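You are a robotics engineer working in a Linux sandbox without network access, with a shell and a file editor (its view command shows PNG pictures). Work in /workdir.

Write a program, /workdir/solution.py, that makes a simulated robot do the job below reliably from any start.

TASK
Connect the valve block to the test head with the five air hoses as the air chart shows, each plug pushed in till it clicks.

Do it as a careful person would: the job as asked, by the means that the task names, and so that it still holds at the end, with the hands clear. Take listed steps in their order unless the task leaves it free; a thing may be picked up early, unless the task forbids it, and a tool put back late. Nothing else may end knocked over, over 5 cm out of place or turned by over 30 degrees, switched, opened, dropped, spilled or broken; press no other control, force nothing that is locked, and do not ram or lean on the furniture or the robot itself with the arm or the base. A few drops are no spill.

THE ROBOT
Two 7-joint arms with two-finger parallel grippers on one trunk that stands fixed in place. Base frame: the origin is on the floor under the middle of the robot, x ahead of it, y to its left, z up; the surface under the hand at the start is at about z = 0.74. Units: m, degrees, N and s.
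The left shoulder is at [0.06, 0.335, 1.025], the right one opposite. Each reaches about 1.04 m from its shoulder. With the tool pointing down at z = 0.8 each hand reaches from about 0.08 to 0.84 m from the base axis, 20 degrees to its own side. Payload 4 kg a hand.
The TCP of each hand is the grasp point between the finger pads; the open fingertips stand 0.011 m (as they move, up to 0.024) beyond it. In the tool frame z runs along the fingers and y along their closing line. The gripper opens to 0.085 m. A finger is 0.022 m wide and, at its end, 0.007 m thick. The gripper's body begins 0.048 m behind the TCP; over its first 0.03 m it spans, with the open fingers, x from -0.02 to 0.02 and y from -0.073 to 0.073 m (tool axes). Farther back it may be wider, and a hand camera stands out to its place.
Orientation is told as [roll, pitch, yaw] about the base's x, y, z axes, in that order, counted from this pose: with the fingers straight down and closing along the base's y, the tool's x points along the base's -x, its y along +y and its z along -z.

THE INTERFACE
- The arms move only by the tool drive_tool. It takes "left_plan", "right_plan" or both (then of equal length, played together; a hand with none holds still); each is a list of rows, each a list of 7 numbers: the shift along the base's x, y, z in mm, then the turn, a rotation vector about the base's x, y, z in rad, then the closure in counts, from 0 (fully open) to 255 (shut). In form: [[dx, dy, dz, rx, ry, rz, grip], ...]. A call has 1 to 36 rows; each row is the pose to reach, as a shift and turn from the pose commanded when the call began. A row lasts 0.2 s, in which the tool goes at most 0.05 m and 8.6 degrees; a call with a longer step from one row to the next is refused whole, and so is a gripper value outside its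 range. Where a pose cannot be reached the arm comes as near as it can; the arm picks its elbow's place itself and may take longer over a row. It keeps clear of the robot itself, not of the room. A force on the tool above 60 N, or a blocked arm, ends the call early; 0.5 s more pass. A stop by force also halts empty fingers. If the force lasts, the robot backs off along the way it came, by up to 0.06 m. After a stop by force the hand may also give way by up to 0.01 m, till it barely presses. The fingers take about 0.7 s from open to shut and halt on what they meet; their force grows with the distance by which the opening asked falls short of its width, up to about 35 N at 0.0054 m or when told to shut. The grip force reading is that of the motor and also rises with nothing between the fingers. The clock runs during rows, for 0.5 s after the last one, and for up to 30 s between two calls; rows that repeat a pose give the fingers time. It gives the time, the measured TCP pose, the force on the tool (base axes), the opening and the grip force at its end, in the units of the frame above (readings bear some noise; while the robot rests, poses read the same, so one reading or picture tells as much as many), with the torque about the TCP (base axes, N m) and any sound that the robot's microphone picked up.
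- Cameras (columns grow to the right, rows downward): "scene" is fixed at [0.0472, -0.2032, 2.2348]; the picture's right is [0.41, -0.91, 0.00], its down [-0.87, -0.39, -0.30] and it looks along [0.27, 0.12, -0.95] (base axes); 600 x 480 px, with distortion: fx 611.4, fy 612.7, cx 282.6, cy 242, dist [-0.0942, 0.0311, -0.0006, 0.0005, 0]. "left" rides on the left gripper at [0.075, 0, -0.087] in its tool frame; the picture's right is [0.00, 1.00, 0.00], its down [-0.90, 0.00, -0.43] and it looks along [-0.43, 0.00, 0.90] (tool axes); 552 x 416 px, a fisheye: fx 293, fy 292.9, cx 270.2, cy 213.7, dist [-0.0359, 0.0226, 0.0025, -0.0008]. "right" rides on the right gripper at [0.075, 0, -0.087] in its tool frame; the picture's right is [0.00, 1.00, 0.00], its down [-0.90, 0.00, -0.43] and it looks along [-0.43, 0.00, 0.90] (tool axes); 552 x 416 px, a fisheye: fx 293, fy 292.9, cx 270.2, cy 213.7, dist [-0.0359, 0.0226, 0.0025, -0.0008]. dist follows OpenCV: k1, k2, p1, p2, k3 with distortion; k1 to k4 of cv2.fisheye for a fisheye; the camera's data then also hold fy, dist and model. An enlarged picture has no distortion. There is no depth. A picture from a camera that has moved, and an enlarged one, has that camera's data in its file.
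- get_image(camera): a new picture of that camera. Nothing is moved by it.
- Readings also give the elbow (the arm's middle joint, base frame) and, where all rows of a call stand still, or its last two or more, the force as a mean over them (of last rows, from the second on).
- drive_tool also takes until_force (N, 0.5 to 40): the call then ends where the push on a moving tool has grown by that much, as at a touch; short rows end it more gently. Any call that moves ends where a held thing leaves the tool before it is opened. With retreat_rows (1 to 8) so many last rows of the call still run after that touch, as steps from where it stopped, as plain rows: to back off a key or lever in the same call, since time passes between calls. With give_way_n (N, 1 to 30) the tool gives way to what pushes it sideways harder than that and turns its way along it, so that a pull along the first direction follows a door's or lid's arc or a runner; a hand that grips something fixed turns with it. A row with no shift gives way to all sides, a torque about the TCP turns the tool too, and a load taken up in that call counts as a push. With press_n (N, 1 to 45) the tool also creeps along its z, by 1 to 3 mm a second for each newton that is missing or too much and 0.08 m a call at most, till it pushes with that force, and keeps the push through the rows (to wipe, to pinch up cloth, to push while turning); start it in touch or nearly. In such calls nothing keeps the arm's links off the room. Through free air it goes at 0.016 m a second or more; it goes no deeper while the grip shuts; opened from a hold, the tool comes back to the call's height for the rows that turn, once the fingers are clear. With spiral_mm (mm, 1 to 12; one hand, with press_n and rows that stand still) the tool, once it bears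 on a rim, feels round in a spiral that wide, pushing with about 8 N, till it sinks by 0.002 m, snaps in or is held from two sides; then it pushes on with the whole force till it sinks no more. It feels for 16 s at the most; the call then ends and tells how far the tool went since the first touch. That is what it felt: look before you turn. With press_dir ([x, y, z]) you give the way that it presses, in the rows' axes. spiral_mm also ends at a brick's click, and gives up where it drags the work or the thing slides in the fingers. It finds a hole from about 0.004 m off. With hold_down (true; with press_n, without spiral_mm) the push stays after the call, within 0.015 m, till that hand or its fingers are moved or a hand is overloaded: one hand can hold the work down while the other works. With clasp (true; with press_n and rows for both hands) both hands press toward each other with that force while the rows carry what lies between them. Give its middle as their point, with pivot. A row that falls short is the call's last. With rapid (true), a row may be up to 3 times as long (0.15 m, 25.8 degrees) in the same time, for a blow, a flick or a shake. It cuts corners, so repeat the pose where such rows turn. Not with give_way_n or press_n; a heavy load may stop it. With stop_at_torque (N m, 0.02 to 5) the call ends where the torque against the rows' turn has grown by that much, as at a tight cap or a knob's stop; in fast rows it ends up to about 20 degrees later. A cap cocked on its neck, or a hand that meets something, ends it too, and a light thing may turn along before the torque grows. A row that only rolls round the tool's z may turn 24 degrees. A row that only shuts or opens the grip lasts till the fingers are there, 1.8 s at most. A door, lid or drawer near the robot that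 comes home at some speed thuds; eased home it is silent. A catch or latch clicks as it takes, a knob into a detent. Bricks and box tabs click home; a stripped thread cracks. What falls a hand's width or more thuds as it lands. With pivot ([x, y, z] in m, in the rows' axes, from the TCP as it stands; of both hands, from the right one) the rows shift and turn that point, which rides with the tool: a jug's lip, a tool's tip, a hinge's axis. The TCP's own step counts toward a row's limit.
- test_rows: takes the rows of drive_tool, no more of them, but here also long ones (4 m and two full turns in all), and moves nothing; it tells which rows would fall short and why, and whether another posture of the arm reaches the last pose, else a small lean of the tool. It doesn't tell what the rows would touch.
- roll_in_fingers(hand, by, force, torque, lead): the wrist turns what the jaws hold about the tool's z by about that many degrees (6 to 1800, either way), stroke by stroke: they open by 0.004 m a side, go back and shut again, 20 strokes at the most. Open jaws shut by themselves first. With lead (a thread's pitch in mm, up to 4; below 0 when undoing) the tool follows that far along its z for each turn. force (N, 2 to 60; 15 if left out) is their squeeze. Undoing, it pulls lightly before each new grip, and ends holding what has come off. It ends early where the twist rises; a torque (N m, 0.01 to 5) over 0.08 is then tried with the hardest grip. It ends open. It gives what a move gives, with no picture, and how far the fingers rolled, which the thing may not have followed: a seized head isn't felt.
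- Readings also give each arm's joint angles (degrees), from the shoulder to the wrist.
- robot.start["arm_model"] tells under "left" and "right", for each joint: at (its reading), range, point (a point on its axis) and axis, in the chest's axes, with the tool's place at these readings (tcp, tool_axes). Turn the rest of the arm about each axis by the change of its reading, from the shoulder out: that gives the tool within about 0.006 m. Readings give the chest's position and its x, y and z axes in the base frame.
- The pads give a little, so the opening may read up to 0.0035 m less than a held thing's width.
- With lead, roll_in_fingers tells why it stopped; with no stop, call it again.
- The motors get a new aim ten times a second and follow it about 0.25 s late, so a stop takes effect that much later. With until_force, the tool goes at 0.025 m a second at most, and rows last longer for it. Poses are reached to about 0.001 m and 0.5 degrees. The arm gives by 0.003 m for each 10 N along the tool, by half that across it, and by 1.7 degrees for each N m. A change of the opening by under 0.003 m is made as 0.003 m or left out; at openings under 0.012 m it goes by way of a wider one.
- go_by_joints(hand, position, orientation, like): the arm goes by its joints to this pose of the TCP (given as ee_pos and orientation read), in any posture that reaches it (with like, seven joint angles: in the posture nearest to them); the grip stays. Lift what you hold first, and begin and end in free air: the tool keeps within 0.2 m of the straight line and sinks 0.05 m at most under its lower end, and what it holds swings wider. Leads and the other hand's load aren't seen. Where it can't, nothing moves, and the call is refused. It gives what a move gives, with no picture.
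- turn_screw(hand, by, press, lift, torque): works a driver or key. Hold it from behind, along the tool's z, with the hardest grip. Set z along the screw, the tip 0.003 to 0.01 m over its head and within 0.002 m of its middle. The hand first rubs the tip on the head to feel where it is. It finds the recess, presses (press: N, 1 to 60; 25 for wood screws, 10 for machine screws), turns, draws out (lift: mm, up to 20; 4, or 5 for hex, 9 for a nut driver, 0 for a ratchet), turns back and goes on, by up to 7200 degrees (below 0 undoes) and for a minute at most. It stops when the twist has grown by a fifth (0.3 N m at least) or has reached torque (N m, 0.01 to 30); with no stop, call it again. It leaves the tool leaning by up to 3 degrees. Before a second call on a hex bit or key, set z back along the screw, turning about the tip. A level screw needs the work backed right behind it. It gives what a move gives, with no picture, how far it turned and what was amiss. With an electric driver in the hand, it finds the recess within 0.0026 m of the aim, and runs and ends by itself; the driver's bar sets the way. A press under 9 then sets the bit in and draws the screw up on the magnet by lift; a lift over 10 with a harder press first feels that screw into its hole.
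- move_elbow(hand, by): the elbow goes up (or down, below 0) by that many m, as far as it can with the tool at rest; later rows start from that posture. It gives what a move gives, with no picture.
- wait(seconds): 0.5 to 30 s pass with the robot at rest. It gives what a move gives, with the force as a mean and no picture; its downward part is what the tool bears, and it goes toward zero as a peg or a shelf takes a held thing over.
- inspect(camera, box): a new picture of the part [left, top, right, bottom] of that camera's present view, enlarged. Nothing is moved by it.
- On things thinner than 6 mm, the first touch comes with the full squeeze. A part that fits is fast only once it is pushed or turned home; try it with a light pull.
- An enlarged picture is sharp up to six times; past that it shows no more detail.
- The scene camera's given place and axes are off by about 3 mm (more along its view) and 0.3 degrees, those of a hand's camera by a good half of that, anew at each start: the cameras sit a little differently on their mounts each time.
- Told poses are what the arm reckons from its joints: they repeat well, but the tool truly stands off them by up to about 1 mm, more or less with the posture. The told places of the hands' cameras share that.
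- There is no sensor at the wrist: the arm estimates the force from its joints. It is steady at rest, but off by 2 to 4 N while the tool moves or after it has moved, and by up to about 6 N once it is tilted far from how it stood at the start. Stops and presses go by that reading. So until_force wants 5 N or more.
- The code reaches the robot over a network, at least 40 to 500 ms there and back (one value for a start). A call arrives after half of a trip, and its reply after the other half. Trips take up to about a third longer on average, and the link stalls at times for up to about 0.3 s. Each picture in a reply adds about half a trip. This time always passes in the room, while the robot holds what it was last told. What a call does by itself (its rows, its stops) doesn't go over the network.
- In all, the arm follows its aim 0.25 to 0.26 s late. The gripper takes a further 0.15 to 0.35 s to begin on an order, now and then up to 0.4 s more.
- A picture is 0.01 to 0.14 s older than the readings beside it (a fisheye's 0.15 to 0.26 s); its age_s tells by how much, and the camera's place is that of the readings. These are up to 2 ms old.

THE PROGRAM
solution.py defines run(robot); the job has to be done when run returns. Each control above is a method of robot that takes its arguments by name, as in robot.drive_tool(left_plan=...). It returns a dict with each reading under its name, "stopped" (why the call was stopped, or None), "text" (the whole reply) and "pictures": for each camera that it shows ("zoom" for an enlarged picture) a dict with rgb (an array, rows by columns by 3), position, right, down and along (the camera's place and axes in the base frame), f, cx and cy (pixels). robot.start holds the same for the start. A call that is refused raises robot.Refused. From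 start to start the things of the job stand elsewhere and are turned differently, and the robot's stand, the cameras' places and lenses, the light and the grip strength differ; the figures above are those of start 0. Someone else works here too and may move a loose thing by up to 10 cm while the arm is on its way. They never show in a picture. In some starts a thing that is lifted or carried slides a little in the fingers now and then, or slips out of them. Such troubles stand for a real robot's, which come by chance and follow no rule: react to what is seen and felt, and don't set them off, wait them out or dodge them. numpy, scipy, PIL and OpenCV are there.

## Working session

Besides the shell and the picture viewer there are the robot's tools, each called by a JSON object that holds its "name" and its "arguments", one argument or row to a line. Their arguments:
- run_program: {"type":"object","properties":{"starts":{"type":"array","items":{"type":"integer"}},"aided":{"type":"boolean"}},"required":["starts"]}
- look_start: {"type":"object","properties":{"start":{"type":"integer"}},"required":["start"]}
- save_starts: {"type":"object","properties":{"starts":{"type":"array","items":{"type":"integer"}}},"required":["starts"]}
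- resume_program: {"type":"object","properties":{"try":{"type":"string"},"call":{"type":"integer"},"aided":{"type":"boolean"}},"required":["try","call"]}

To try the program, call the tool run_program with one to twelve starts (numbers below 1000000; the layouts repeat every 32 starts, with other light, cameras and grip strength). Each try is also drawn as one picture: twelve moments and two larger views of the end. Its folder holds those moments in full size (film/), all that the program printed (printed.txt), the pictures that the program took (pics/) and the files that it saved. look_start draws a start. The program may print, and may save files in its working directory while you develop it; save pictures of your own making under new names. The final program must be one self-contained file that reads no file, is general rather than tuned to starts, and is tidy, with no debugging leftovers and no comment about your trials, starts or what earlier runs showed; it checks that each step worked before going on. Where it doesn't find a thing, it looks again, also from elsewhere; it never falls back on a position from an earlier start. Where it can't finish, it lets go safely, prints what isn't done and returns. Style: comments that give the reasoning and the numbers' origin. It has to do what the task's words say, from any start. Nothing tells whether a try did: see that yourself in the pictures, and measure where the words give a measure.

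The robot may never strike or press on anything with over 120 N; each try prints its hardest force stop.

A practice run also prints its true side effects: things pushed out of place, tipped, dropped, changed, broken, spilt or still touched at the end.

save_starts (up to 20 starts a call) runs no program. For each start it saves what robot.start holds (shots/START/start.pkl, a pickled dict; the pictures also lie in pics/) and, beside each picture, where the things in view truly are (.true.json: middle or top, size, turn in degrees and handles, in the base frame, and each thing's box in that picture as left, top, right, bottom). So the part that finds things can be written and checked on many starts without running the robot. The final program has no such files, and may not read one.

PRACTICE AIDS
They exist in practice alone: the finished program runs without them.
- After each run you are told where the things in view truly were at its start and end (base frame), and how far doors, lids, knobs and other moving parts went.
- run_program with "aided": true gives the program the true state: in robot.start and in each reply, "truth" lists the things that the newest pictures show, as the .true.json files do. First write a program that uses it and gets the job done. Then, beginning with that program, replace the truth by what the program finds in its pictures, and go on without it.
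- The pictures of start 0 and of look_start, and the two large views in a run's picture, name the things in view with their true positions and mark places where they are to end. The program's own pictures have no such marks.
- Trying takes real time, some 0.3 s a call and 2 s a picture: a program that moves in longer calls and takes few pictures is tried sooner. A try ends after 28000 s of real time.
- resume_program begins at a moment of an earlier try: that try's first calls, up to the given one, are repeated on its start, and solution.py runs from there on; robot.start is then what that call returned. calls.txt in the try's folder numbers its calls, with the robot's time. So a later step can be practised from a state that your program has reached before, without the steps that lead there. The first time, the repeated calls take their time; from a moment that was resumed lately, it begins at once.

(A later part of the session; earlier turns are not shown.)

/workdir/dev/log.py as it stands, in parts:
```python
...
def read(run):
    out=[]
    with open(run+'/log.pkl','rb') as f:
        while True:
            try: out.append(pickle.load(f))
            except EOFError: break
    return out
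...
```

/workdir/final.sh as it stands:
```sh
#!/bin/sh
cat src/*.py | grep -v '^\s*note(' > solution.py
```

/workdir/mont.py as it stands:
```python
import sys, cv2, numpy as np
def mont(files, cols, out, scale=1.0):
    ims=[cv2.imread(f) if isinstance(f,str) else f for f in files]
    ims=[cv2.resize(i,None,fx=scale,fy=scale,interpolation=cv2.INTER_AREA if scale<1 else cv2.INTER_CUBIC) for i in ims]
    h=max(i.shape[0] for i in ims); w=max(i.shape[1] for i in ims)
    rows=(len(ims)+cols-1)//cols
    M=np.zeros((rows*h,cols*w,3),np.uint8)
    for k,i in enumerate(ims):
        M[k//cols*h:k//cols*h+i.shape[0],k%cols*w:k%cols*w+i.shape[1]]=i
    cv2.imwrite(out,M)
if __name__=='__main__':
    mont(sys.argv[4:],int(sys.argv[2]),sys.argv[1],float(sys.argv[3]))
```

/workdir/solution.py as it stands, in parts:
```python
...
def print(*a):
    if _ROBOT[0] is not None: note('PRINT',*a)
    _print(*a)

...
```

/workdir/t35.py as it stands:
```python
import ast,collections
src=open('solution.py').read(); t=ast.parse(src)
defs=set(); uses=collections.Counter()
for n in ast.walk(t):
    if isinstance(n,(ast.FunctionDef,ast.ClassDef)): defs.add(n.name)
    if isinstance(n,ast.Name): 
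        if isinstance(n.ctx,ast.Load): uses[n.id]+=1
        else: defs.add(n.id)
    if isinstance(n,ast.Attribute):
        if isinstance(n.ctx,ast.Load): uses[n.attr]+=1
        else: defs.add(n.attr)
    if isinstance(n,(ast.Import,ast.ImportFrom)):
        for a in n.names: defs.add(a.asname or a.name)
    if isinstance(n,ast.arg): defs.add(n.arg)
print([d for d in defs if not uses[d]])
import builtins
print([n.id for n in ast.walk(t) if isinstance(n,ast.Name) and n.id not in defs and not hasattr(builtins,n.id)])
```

{"name": "run_program", "arguments": {
  "starts": [242,244,245,248,249,250,251,272],
  "aided": true
}}

```text
start 242: the program ran to its end; ended at 348 s after 161 calls; force stops 0; side effects: none; picture: runs/061_start242/film.png
truly, at the start (base frame, m): blue air hose middle [0.328, -0.066, 0.744]; blue hose plug middle [0.32, 0.219, 0.748], turned -179.0 degrees; blue hose plug middle [0.336, -0.351, 0.748], turned 2.0 degrees; red air hose middle [0.372, -0.24, 0.744]; red hose plug middle [0.336, 0.042, 0.748], turned -174.0 degrees; red hose plug middle [0.4, -0.524, 0.748], turned 5.0 degrees; green air hose middle [0.359, -0.164, 0.746]; green hose plug middle [0.346, 0.119, 0.748], turned -172.0 degrees; green hose plug middle [0.348, -0.449, 0.748], turned 1.0 degrees; yellow air hose middle [0.45, -0.252, 0.747]; yellow hose plug middle [0.354, 0.015, 0.752], turned -159.0 degrees; yellow hose plug middle [0.516, -0.528, 0.749], turned 12.0 degrees; white air hose middle [0.415, -0.11, 0.744]; white hose plug middle [0.4, 0.175, 0.748], turned -177.0 degrees; white hose plug middle [0.43, -0.395, 0.748], turned 3.0 degrees; air chart middle [0.758, 0.087, 0.873], turned -95.0 degrees
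truly, at the end (base frame, m): blue air hose middle [0.378, -0.109, 0.769]; blue hose plug middle [0.52, -0.02, 0.792], turned 90.0 degrees; blue hose plug middle [0.52, -0.208, 0.792], turned 90.0 degrees; red air hose middle [0.391, -0.108, 0.768]; red hose plug middle [0.52, 0.052, 0.792], turned 90.0 degrees; red hose plug middle [0.52, -0.244, 0.792], turned 90.0 degrees; green air hose middle [0.382, -0.157, 0.769]; green hose plug middle [0.52, -0.092, 0.792], turned 89.0 degrees; green hose plug middle [0.52, -0.28, 0.792], turned 90.0 degrees; yellow air hose middle [0.397, -0.15, 0.765]; yellow hose plug middle [0.52, 0.016, 0.792], turned 90.0 degrees; yellow hose plug middle [0.52, -0.316, 0.792], turned 90.0 degrees; white air hose middle [0.391, -0.203, 0.765]; white hose plug middle [0.52, -0.056, 0.792], turned 90.0 degrees; white hose plug middle [0.52, -0.352, 0.792], turned 90.0 degrees; air chart middle [0.758, 0.087, 0.873], turned -95.0 degrees
All five hoses are connected as the chart shows.
cpu 21.3

start 244: the program ran to its end; ended at 345 s after 151 calls; force stops 0; side effects: none; picture: runs/061_start244/film.png
truly, at the start (base frame, m): blue air hose middle [0.349, -0.218, 0.744]; blue hose plug middle [0.338, 0.067, 0.748], turned -178.0 degrees; blue hose plug middle [0.359, -0.502, 0.748], turned 2.0 degrees; red air hose middle [0.407, -0.046, 0.746]; red hose plug middle [0.458, 0.233, 0.748], turned 176.0 degrees; red hose plug middle [0.371, -0.327, 0.748], turned 2.0 degrees; green air hose middle [0.417, -0.167, 0.744]; green hose plug middle [0.414, 0.118, 0.748], turned 177.0 degrees; green hose plug middle [0.408, -0.451, 0.748], turned -5.0 degrees; yellow air hose middle [0.522, -0.07, 0.744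]; yellow hose plug middle [0.537, 0.215, 0.748], turned 178.0 degrees; yellow hose plug middle [0.507, -0.354, 0.748], turned -3.0 degrees; white air hose middle [0.47, -0.129, 0.744]; white hose plug middle [0.52, 0.148, 0.748], turned 158.0 degrees; white hose plug middle [0.468, -0.413, 0.748], turned 1.0 degrees
truly, at the end (base frame, m): blue air hose middle [0.436, -0.143, 0.765]; blue hose plug middle [0.57, -0.02, 0.792], turned 90.0 degrees; blue hose plug middle [0.57, -0.208, 0.792], turned 91.0 degrees; red air hose middle [0.446, -0.12, 0.77]; red hose plug middle [0.57, 0.052, 0.792], turned 90.0 degrees; red hose plug middle [0.57, -0.244, 0.792], turned 90.0 degrees; green air hose middle [0.429, -0.182, 0.767]; green hose plug middle [0.57, -0.092, 0.792], turned 90.0 degrees; green hose plug middle [0.57, -0.28, 0.792], turned 90.0 degrees; yellow air hose middle [0.447, -0.149, 0.764]; yellow hose plug middle [0.57, 0.016, 0.792], turned 90.0 degrees; yellow hose plug middle [0.57, -0.316, 0.792], turned 90.0 degrees; white air hose middle [0.443, -0.185, 0.766]; white hose plug middle [0.57, -0.056, 0.792], turned 90.0 degrees; white hose plug middle [0.57, -0.352, 0.792], turned 89.0 degrees
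All five hoses are connected as the chart shows.
cpu 14.7

start 245: the program ran to its end; ended at 418 s after 199 calls; force stops 0; side effects: none; picture: runs/061_start245/film.png
truly, at the start (base frame, m): blue air hose middle [0.29, 0.182, 0.744]; blue hose plug middle [0.287, 0.467, 0.748], turned -179.0 degrees; blue hose plug middle [0.294, -0.103, 0.748], turned 1.0 degrees; red air hose middle [0.434, -0.014, 0.746]; red hose plug middle [0.486, 0.266, 0.748], turned 172.0 degrees; red hose plug middle [0.404, -0.297, 0.748], turned -2.0 degrees; green air hose middle [0.368, 0.173, 0.744]; green hose plug middle [0.364, 0.458, 0.748], turned 178.0 degrees; green hose plug middle [0.376, -0.111, 0.748], turned 1.0 degrees; yellow air hose middle [0.367, 0.041, 0.746]; yellow hose plug middle [0.427, 0.318, 0.748], turned 161.0 degrees; yellow hose plug middle [0.342, -0.242, 0.748], turned -4.0 degrees; white air hose middle [0.45, 0.099, 0.744]; white hose plug middle [0.452, 0.382, 0.748], turned 170.0 degrees; white hose plug middle [0.467, -0.184, 0.748], turned 0.0 degrees; air chart middle [0.719, 0.434, 0.873], turned -79.0 degrees
truly, at the end (base frame, m): blue air hose middle [0.378, 0.089, 0.77]; blue hose plug middle [0.52, 0.18, 0.792], turned 90.0 degrees; blue hose plug middle [0.52, -0.008, 0.792], turned 90.0 degrees; red air hose middle [0.391, 0.102, 0.766]; red hose plug middle [0.52, 0.252, 0.792], turned 90.0 degrees; red hose plug middle [0.52, -0.044, 0.792], turned 90.0 degrees; green air hose middle [0.378, 0.014, 0.767]; green hose plug middle [0.52, 0.108, 0.792], turned 90.0 degrees; green hose plug middle [0.52, -0.08, 0.791], turned 91.0 degrees; yellow air hose middle [0.396, 0.05, 0.769]; yellow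 hose plug middle [0.52, 0.216, 0.792], turned 90.0 degrees; yellow hose plug middle [0.52, -0.116, 0.792], turned 90.0 degrees; white air hose middle [0.39, -0.003, 0.765]; white hose plug middle [0.52, 0.144, 0.792], turned 90.0 degrees; white hose plug middle [0.52, -0.152, 0.792], turned 90.0 degrees; air chart middle [0.719, 0.434, 0.873], turned -79.0 degrees
Trying again: stopped in row 2 (right hand): the force on the tool changed by as much as was asked; the commanded pose now lies on the row's line, as far along as the tool got
All five hoses are connected as the chart shows.
cpu 38.0

start 248: the program ran to its end; ended at 424 s after 194 calls; force stops 0; side effects: none; picture: runs/061_start248/film.png
truly, at the start (base frame, m): blue air hose middle [0.291, -0.146, 0.744]; blue hose plug middle [0.295, 0.139, 0.748], turned 179.0 degrees; blue hose plug middle [0.286, -0.431, 0.748], turned -1.0 degrees; red air hose middle [0.331, -0.112, 0.744]; red hose plug middle [0.336, 0.173, 0.748], turned 179.0 degrees; red hose plug middle [0.327, -0.397, 0.748], turned -1.0 degrees; green air hose middle [0.404, 0.051, 0.744]; green hose plug middle [0.449, 0.332, 0.748], turned 173.0 degrees; green hose plug middle [0.356, -0.23, 0.748], turned -9.0 degrees; yellow air hose middle [0.501, 0.03, 0.744]; yellow hose plug middle [0.501, 0.315, 0.748], turned 180.0 degrees; yellow hose plug middle [0.5, -0.255, 0.748], turned 0.0 degrees; white air hose middle [0.402, 0.06, 0.746]; white hose plug middle [0.367, 0.342, 0.748], turned -180.0 degrees; white hose plug middle [0.443, -0.222, 0.748], turned 9.0 degrees; air chart middle [0.773, 0.273, 0.873], turned -103.0 degrees
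truly, at the end (base frame, m): blue air hose middle [0.378, -0.024, 0.768]; blue hose plug middle [0.52, 0.08, 0.792], turned 90.0 degrees; blue hose plug middle [0.52, -0.108, 0.792], turned 90.0 degrees; red air hose middle [0.391, -0.002, 0.764]; red hose plug middle [0.52, 0.152, 0.792], turned 90.0 degrees; red hose plug middle [0.52, -0.144, 0.792], turned 90.0 degrees; green air hose middle [0.386, -0.056, 0.769]; green hose plug middle [0.52, 0.008, 0.792], turned 89.0 degrees; green hose plug middle [0.52, -0.18, 0.792], turned 90.0 degrees; yellow air hose middle [0.396, -0.058, 0.767]; yellow hose plug middle [0.52, 0.116, 0.792], turned 91.0 degrees; yellow hose plug middle [0.52, -0.216, 0.792], turned 89.0 degrees; white air hose middle [0.394, -0.099, 0.771]; white hose plug middle [0.52, 0.044, 0.792], turned 89.0 degrees; white hose plug middle [0.52, -0.252, 0.792], turned 90.0 degrees
Trying again: stopped in row 5 (right hand): the held thing left the tool; the commanded pose is now the measured one
All five hoses are connected as the chart shows.
cpu 33.2

start 249: the program ran to its end; ended at 537 s after 235 calls; force stops 0; side effects: none; picture: runs/061_start249/film.png
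truly, at the start (base frame, m): blue air hose middle [0.319, -0.196, 0.744]; blue hose plug middle [0.333, 0.089, 0.748], turned 177.0 degrees; blue hose plug middle [0.305, -0.48, 0.748], turned -3.0 degrees; red air hose middle [0.501, -0.276, 0.745]; red hose plug middle [0.529, 0.007, 0.748], turned 168.0 degrees; red hose plug middle [0.485, -0.56, 0.748], turned -3.0 degrees; green air hose middle [0.383, -0.122, 0.744]; green hose plug middle [0.38, 0.163, 0.748], turned -179.0 degrees; green hose plug middle [0.385, -0.407, 0.748], turned 1.0 degrees; yellow air hose middle [0.553, -0.065, 0.747]; yellow hose plug middle [0.53, 0.214, 0.748], turned -164.0 degrees; yellow hose plug middle [0.516, -0.346, 0.748], turned -10.0 degrees; white air hose middle [0.547, -0.171, 0.744]; white hose plug middle [0.5, 0.108, 0.748], turned -178.0 degrees; white hose plug middle [0.577, -0.452, 0.748], turned -3.0 degrees
truly, at the end (base frame, m): blue air hose middle [0.43, -0.136, 0.769]; blue hose plug middle [0.57, -0.02, 0.792], turned 90.0 degrees; blue hose plug middle [0.57, -0.208, 0.792], turned 90.0 degrees; red air hose middle [0.443, -0.113, 0.767]; red hose plug middle [0.57, 0.052, 0.792], turned 90.0 degrees; red hose plug middle [0.57, -0.244, 0.792], turned 90.0 degrees; green air hose middle [0.429, -0.169, 0.767]; green hose plug middle [0.57, -0.092, 0.792], turned 90.0 degrees; green hose plug middle [0.57, -0.28, 0.792], turned 90.0 degrees; yellow air hose middle [0.447, -0.146, 0.765]; yellow hose plug middle [0.57, 0.016, 0.792], turned 89.0 degrees; yellow hose plug middle [0.57, -0.316, 0.791], turned 93.0 degrees; white air hose middle [0.444, -0.185, 0.766]; white hose plug middle [0.57, -0.056, 0.792], turned 90.0 degrees; white hose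 plug middle [0.57, -0.352, 0.792], turned 89.0 degrees; air chart middle [0.729, 0.2, 0.873], turned -74.0 degrees
Trying again: the white plug has shifted too far in the left hand
Trying again: the right fingers shut on 0.0 mm
Trying again: the right fingers shut on 0.0 mm
All five hoses are connected as the chart shows.
cpu 42.0

start 250: the program ran to its end; ended at 432 s after 194 calls; force stops 0; side effects: none; picture: runs/061_start250/film.png
truly, at the start (base frame, m): blue air hose middle [0.402, 0.016, 0.744]; blue hose plug middle [0.435, 0.299, 0.748], turned 173.0 degrees; blue hose plug middle [0.37, -0.267, 0.748], turned -7.0 degrees; red air hose middle [0.517, 0.048, 0.744]; red hose plug middle [0.522, 0.333, 0.748], turned -178.0 degrees; red hose plug middle [0.516, -0.237, 0.748], turned -1.0 degrees; green air hose middle [0.528, 0.043, 0.746]; green hose plug middle [0.474, 0.322, 0.748], turned -171.0 degrees; green hose plug middle [0.586, -0.236, 0.748], turned 12.0 degrees; yellow air hose middle [0.574, -0.152, 0.744]; yellow hose plug middle [0.57, 0.132, 0.748], turned -174.0 degrees; yellow hose plug middle [0.562, -0.437, 0.748], turned -3.0 degrees; white air hose middle [0.6, -0.002, 0.744]; white hose plug middle [0.588, 0.283, 0.748], turned -177.0 degrees; white hose plug middle [0.612, -0.287, 0.748], turned 2.0 degrees; air chart middle [0.82, 0.224, 0.873], turned -70.0 degrees
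truly, at the end (base frame, m): blue air hose middle [0.477, -0.012, 0.771]; blue hose plug middle [0.62, 0.08, 0.792], turned 90.0 degrees; blue hose plug middle [0.62, -0.108, 0.792], turned 90.0 degrees; red air hose middle [0.492, -0.009, 0.766]; red hose plug middle [0.62, 0.152, 0.792], turned 91.0 degrees; red hose plug middle [0.62, -0.144, 0.792], turned 90.0 degrees; green air hose middle [0.484, -0.055, 0.769]; green hose plug middle [0.62, 0.008, 0.792], turned 89.0 degrees; green hose plug middle [0.62, -0.18, 0.792], turned 90.0 degrees; yellow air hose middle [0.495, -0.052, 0.77]; yellow hose plug middle [0.62, 0.116, 0.792], turned 90.0 degrees; yellow hose plug middle [0.62, -0.216, 0.792], turned 90.0 degrees; white air hose middle [0.49, -0.102, 0.767]; white hose plug middle [0.62, 0.044, 0.792], turned 90.0 degrees; white hose plug middle [0.62, -0.252, 0.792], turned 90.0 degrees; air chart middle [0.82, 0.224, 0.873], turned -70.0 degrees
All five hoses are connected as the chart shows.
cpu 44.6

start 251: the program ran to its end; ended at 302 s after 148 calls; force stops 0; side effects: none; picture: runs/061_start251/film.png
truly, at the start (base frame, m): blue air hose middle [0.314, -0.116, 0.744]; blue hose plug middle [0.306, 0.168, 0.748], turned -178.0 degrees; blue hose plug middle [0.322, -0.401, 0.748], turned 2.0 degrees; red air hose middle [0.363, -0.138, 0.744]; red hose plug middle [0.35, 0.147, 0.748], turned -177.0 degrees; red hose plug middle [0.375, -0.423, 0.748], turned 3.0 degrees; green air hose middle [0.466, -0.047, 0.744]; green hose plug middle [0.44, 0.236, 0.748], turned -177.0 degrees; green hose plug middle [0.524, -0.325, 0.748], turned 14.0 degrees; yellow air hose middle [0.432, -0.125, 0.744];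 yellow hose plug middle [0.432, 0.16, 0.748], turned 180.0 degrees; yellow hose plug middle [0.432, -0.41, 0.748], turned 0.0 degrees; white air hose middle [0.474, -0.123, 0.746]; white hose plug middle [0.496, 0.16, 0.748], turned 177.0 degrees; white hose plug middle [0.47, -0.407, 0.748], turned 5.0 degrees
truly, at the end (base frame, m): blue air hose middle [0.428, -0.059, 0.77]; blue hose plug middle [0.57, 0.03, 0.792], turned 90.0 degrees; blue hose plug middle [0.57, -0.158, 0.792], turned 90.0 degrees; red air hose middle [0.439, -0.045, 0.769]; red hose plug middle [0.57, 0.102, 0.792], turned 90.0 degrees; red hose plug middle [0.57, -0.194, 0.792], turned 90.0 degrees; green air hose middle [0.431, -0.122, 0.765]; green hose plug middle [0.57, -0.042, 0.792], turned 90.0 degrees; green hose plug middle [0.57, -0.23, 0.792], turned 90.0 degrees; yellow air hose middle [0.449, -0.111, 0.766]; yellow hose plug middle [0.57, 0.066, 0.792], turned 90.0 degrees; yellow hose plug middle [0.57, -0.266, 0.792], turned 90.0 degrees; white air hose middle [0.441, -0.14, 0.767]; white hose plug middle [0.57, -0.006, 0.792], turned 90.0 degrees; white hose plug middle [0.57, -0.302, 0.792], turned 90.0 degrees; air chart middle [0.802, 0.187, 0.873], turned -92.0 degrees
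All five hoses are connected as the chart shows.
cpu 19.2

start 272: the program ran to its end; ended at 434 s after 196 calls; force stops 0; side effects: none; picture: runs/061_start272/film.png
truly, at the start (base frame, m): blue air hose middle [0.363, -0.121, 0.744]; blue hose plug middle [0.348, 0.163, 0.748], turned -177.0 degrees; blue hose plug middle [0.378, -0.406, 0.748], turned 3.0 degrees; red air hose middle [0.384, -0.056, 0.744]; red hose plug middle [0.358, 0.227, 0.748], turned -175.0 degrees; red hose plug middle [0.41, -0.34, 0.748], turned 5.0 degrees; green air hose middle [0.506, -0.229, 0.748]; green hose plug middle [0.438, 0.046, 0.748], turned -162.0 degrees; green hose plug middle [0.586, -0.501, 0.748], turned 19.0 degrees; yellow air hose middle [0.478, -0.087, 0.745]; yellow hose plug middle [0.463, 0.195, 0.748], turned 175.0 degrees; yellow hose plug middle [0.523, -0.366, 0.748], turned 7.0 degrees; white air hose middle [0.503, -0.16, 0.746]; white hose plug middle [0.553, 0.119, 0.748], turned 178.0 degrees; white hose plug middle [0.443, -0.439, 0.748], turned -9.0 degrees; air chart middle [0.853, 0.188, 0.873], turned -85.0 degrees
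truly, at the end (base frame, m): blue air hose middle [0.478, -0.11, 0.767]; blue hose plug middle [0.62, -0.02, 0.792], turned 90.0 degrees; blue hose plug middle [0.62, -0.208, 0.792], turned 90.0 degrees; red air hose middle [0.49, -0.095, 0.766]; red hose plug middle [0.62, 0.052, 0.792], turned 90.0 degrees; red hose plug middle [0.62, -0.244, 0.792], turned 90.0 degrees; green air hose middle [0.52, -0.247, 0.769]; green hose plug middle [0.62, -0.092, 0.792], turned 91.0 degrees; green hose plug middle [0.62, -0.28, 0.792], turned 91.0 degrees; yellow air hose middle [0.513, -0.152, 0.778]; yellow hose plug middle [0.62, 0.016, 0.792], turned 89.0 degrees; yellow hose plug middle [0.62, -0.316, 0.792], turned 89.0 degrees; white air hose middle [0.507, -0.201, 0.771]; white hose plug middle [0.62, -0.056, 0.792], turned 89.0 degrees; white hose plug middle [0.62, -0.352, 0.792], turned 90.0 degrees; air chart middle [0.853, 0.188, 0.873], turned -85.0 degrees
All five hoses are connected as the chart shows.
cpu 44.7
```

View /workdir/runs/061_start272/film.png

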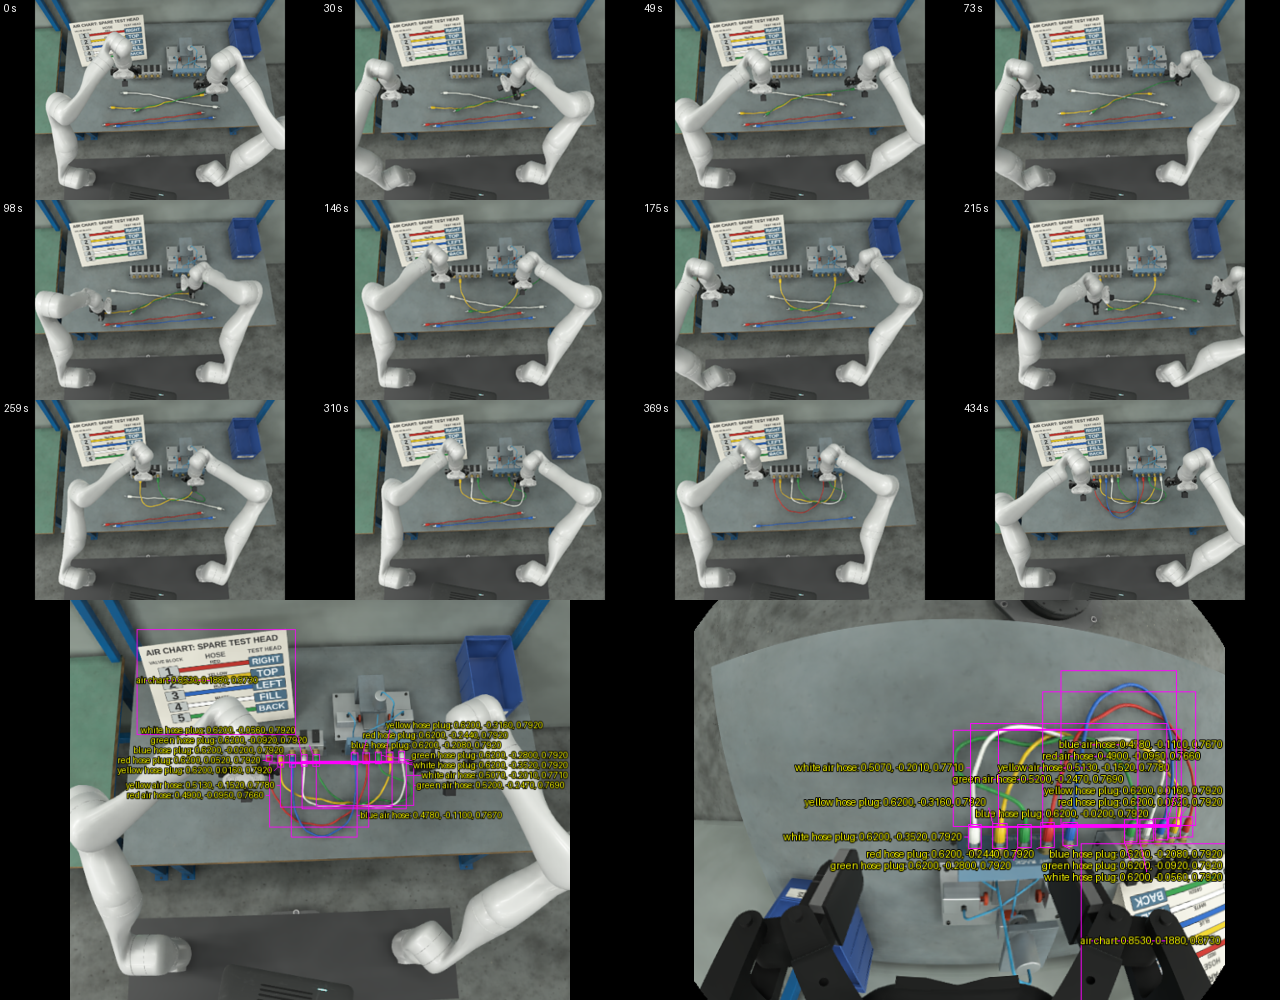

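```bash
cd /workdir && for s in 249 272 248 245; do echo == $s; grep -E "round|PRINT" runs/061_start$s/notes.txt | cut -c1-170; done
```

```text
== 249
[19] round green [] 1.64 shift red left g1.19 at [ 0.509 -0.132] yaw 80 by [-0.059  0.01 ] turn 12 o17 lift 25 cost 0.00
[30] round yellow [] 0.973 shift red left g0.58 at [ 0.452 -0.075] yaw 78 by [-0.002  0.04 ] turn 8 o17 lift 25 cost 0.10
[41] round yellow [] 0.273 None
[65] round white [] 0.0692 None
[91] PRINT Trying again: the white plug has shifted too far in the left hand
[97] round green [] 1.28 shift white right g1.13 at [ 0.52  -0.252] yaw -66 by [-0.078  0.015] turn -16 o17 lift 25 cost 0.00
[101] PRINT Trying again: the right fingers shut on 0.0 mm
[106] round green [] 1.81 shift white right g1.15 at [ 0.509 -0.27 ] yaw -65 by [-0.066  0.046] turn -16 o17 lift 25 cost 0.10
[110] PRINT Trying again: the right fingers shut on 0.0 mm
[115] round green [] 0.338 None
[139] round blue [] 1.82 shift white right g1.14 at [ 0.458 -0.189] yaw -82 by [-0.037  0.047] turn -12 o17 lift 25 cost 0.33
[150] round blue [] 0.000634 None
[174] round white [] 0.000764 None
[198] round red [] 0 None
[235] PRINT All five hoses are connected as the chart shows.
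[235] PRINT cpu 42
== 272
[17] round red [] 1.21 shift green right g0.65 at [ 0.51  -0.276] yaw -75 by [0.021 0.077] turn -16 o17 lift 25 cost 0.00
[28] round red [] 1.63 shift green right g0.66 at [ 0.556 -0.426] yaw 278 by [ 0.053 -0.028] turn -12 o24 lift 25 cost 0.10
[39] round yellow [] 0.829 None
[66] round white [] 2 shift green right g1.29 at [ 0.643 -0.492] yaw -59 by [-0.031  0.051] turn 0 o17 lift 25 cost 0.20
[77] round white [] 2 shift green right g1.50 at [ 0.616 -0.435] yaw -60 by [-0.139  0.012] turn -28 o17 lift 25 cost 0.30
[88] round green ['green'] 1 None
[115] round white [] 0 None
[139] round red [] 0 None
[163] round blue [] 0 None
[196] PRINT All five hoses are connected as the chart shows.
[196] PRINT cpu 44.7
== 248
[17] round green [] 2.54 shift yellow left g1.51 at [0.502 0.306] yaw 90 by [-0.021 -0.077] turn 16 o24 lift 25 cost 0.00
[28] round green [] 0.697 shift green right g0.61 at [ 0.357 -0.216] yaw 262 by [ 0.008 -0.059] turn 0 o24 lift 25 cost 0.00
[41] round white [] 0.0295 None
[49] PRINT Trying again: stopped in row 5 (right hand): the held thing left the tool; the commanded pose is now the measured one
[57] round red [] 0.0294 None
[81] round blue [] 0.0294 None
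[105] round white [] 0.0295 None
[129] round yellow [] 0 None
[157] round green [] 0 None
[194] PRINT All five hoses are connected as the chart shows.
[194] PRINT cpu 33.2
== 245
[19] round green [] 1.52 shift red left g1.04 at [0.473 0.216] yaw 76 by [-0.002  0.08 ] turn 0 o17 lift 25 cost 0.00
[30] round red [] 0.426 shift green right g0.26 at [ 0.373 -0.051] yaw -90 by [-0.016 -0.058] turn -12 o17 lift 25 cost 0.00
[36] PRINT Trying again: stopped in row 2 (right hand): the force on the tool changed by as much as was asked; the commanded pose now lies on the row's line, as far along
[43] round red [] 0.00173 None
[67] round white [] 0.000138 None
[91] round yellow [] 0.333 shift yellow right g0.16 at [ 0.34  -0.231] yaw 270 by [-0.   -0.02] turn -4 o24 lift 25 cost 0.00
[113] round yellow [] 1 None
[139] round green [] 0 None
[166] round blue [] 0 None
[199] PRINT All five hoses are connected as the chart shows.
[199] PRINT cpu 38
```

```bash
cd /workdir && ls runs/061_start272/film runs/061_start272/pics | tail -40
```

```text
168_zoom.json
168_zoom.png
169_zoom.json
169_zoom.png
178_zoom.json
178_zoom.png
185_zoom.json
185_zoom.png
192_left.json
192_left.png
193_right.json
193_right.png
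195_zoom.json
195_zoom.png
196_zoom.json
196_zoom.png
204_zoom.json
204_zoom.png
211_zoom.json
211_zoom.png
218_zoom.json
218_zoom.png
219_zoom.json
219_zoom.png
220_zoom.json
220_zoom.png
221_zoom.json
221_zoom.png
222_zoom.json
222_zoom.png
223_zoom.json
223_zoom.png
224_zoom.json
224_zoom.png
225_zoom.json
225_zoom.png
226_zoom.json
226_zoom.png
227_zoom.json
227_zoom.png
```

```bash
cd /workdir && ls runs/061_start272/film; python3 mont.py view/e272.png 2 1.3 runs/061_start272/pics/192_left.png runs/061_start272/pics/193_right.png
```

```text
00_0s.png
01_30s.png
02_49s.png
03_73s.png
04_98s.png
05_146s.png
06_175s.png
07_215s.png
08_259s.png
09_310s.png
10_369s.png
11_434s.png
```

View /workdir/view/e272.png

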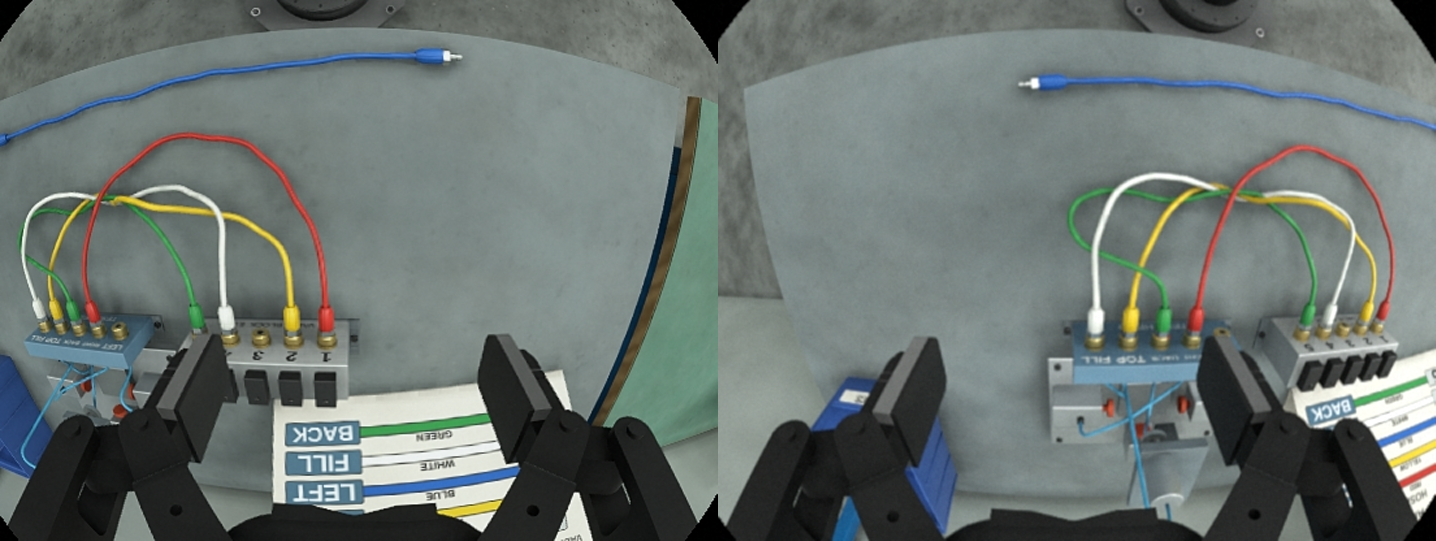

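```bash
cd /workdir && ./final.sh && python3 -c "import ast;ast.parse(open('solution.py').read());exec(open('solution.py').read());print('ok')" && python3 t35.py; awk 'length>120' solution.py | head; grep -n -E "note\(|true_hold|truth|open\(|pickle|start [0-9]|trial" solution.py; wc solution.py; cp solution.py solution_final_v2.py; python3 -m pyflakes solution.py 2>&1 | head
```

```text
ok
['__init__', '_']
['refusal', 'trouble', 'trouble', 'trouble', 'trouble', 'refusal', 'trouble']
  1947  13146 109406 solution.py
python3.13: No module named pyflakes
```

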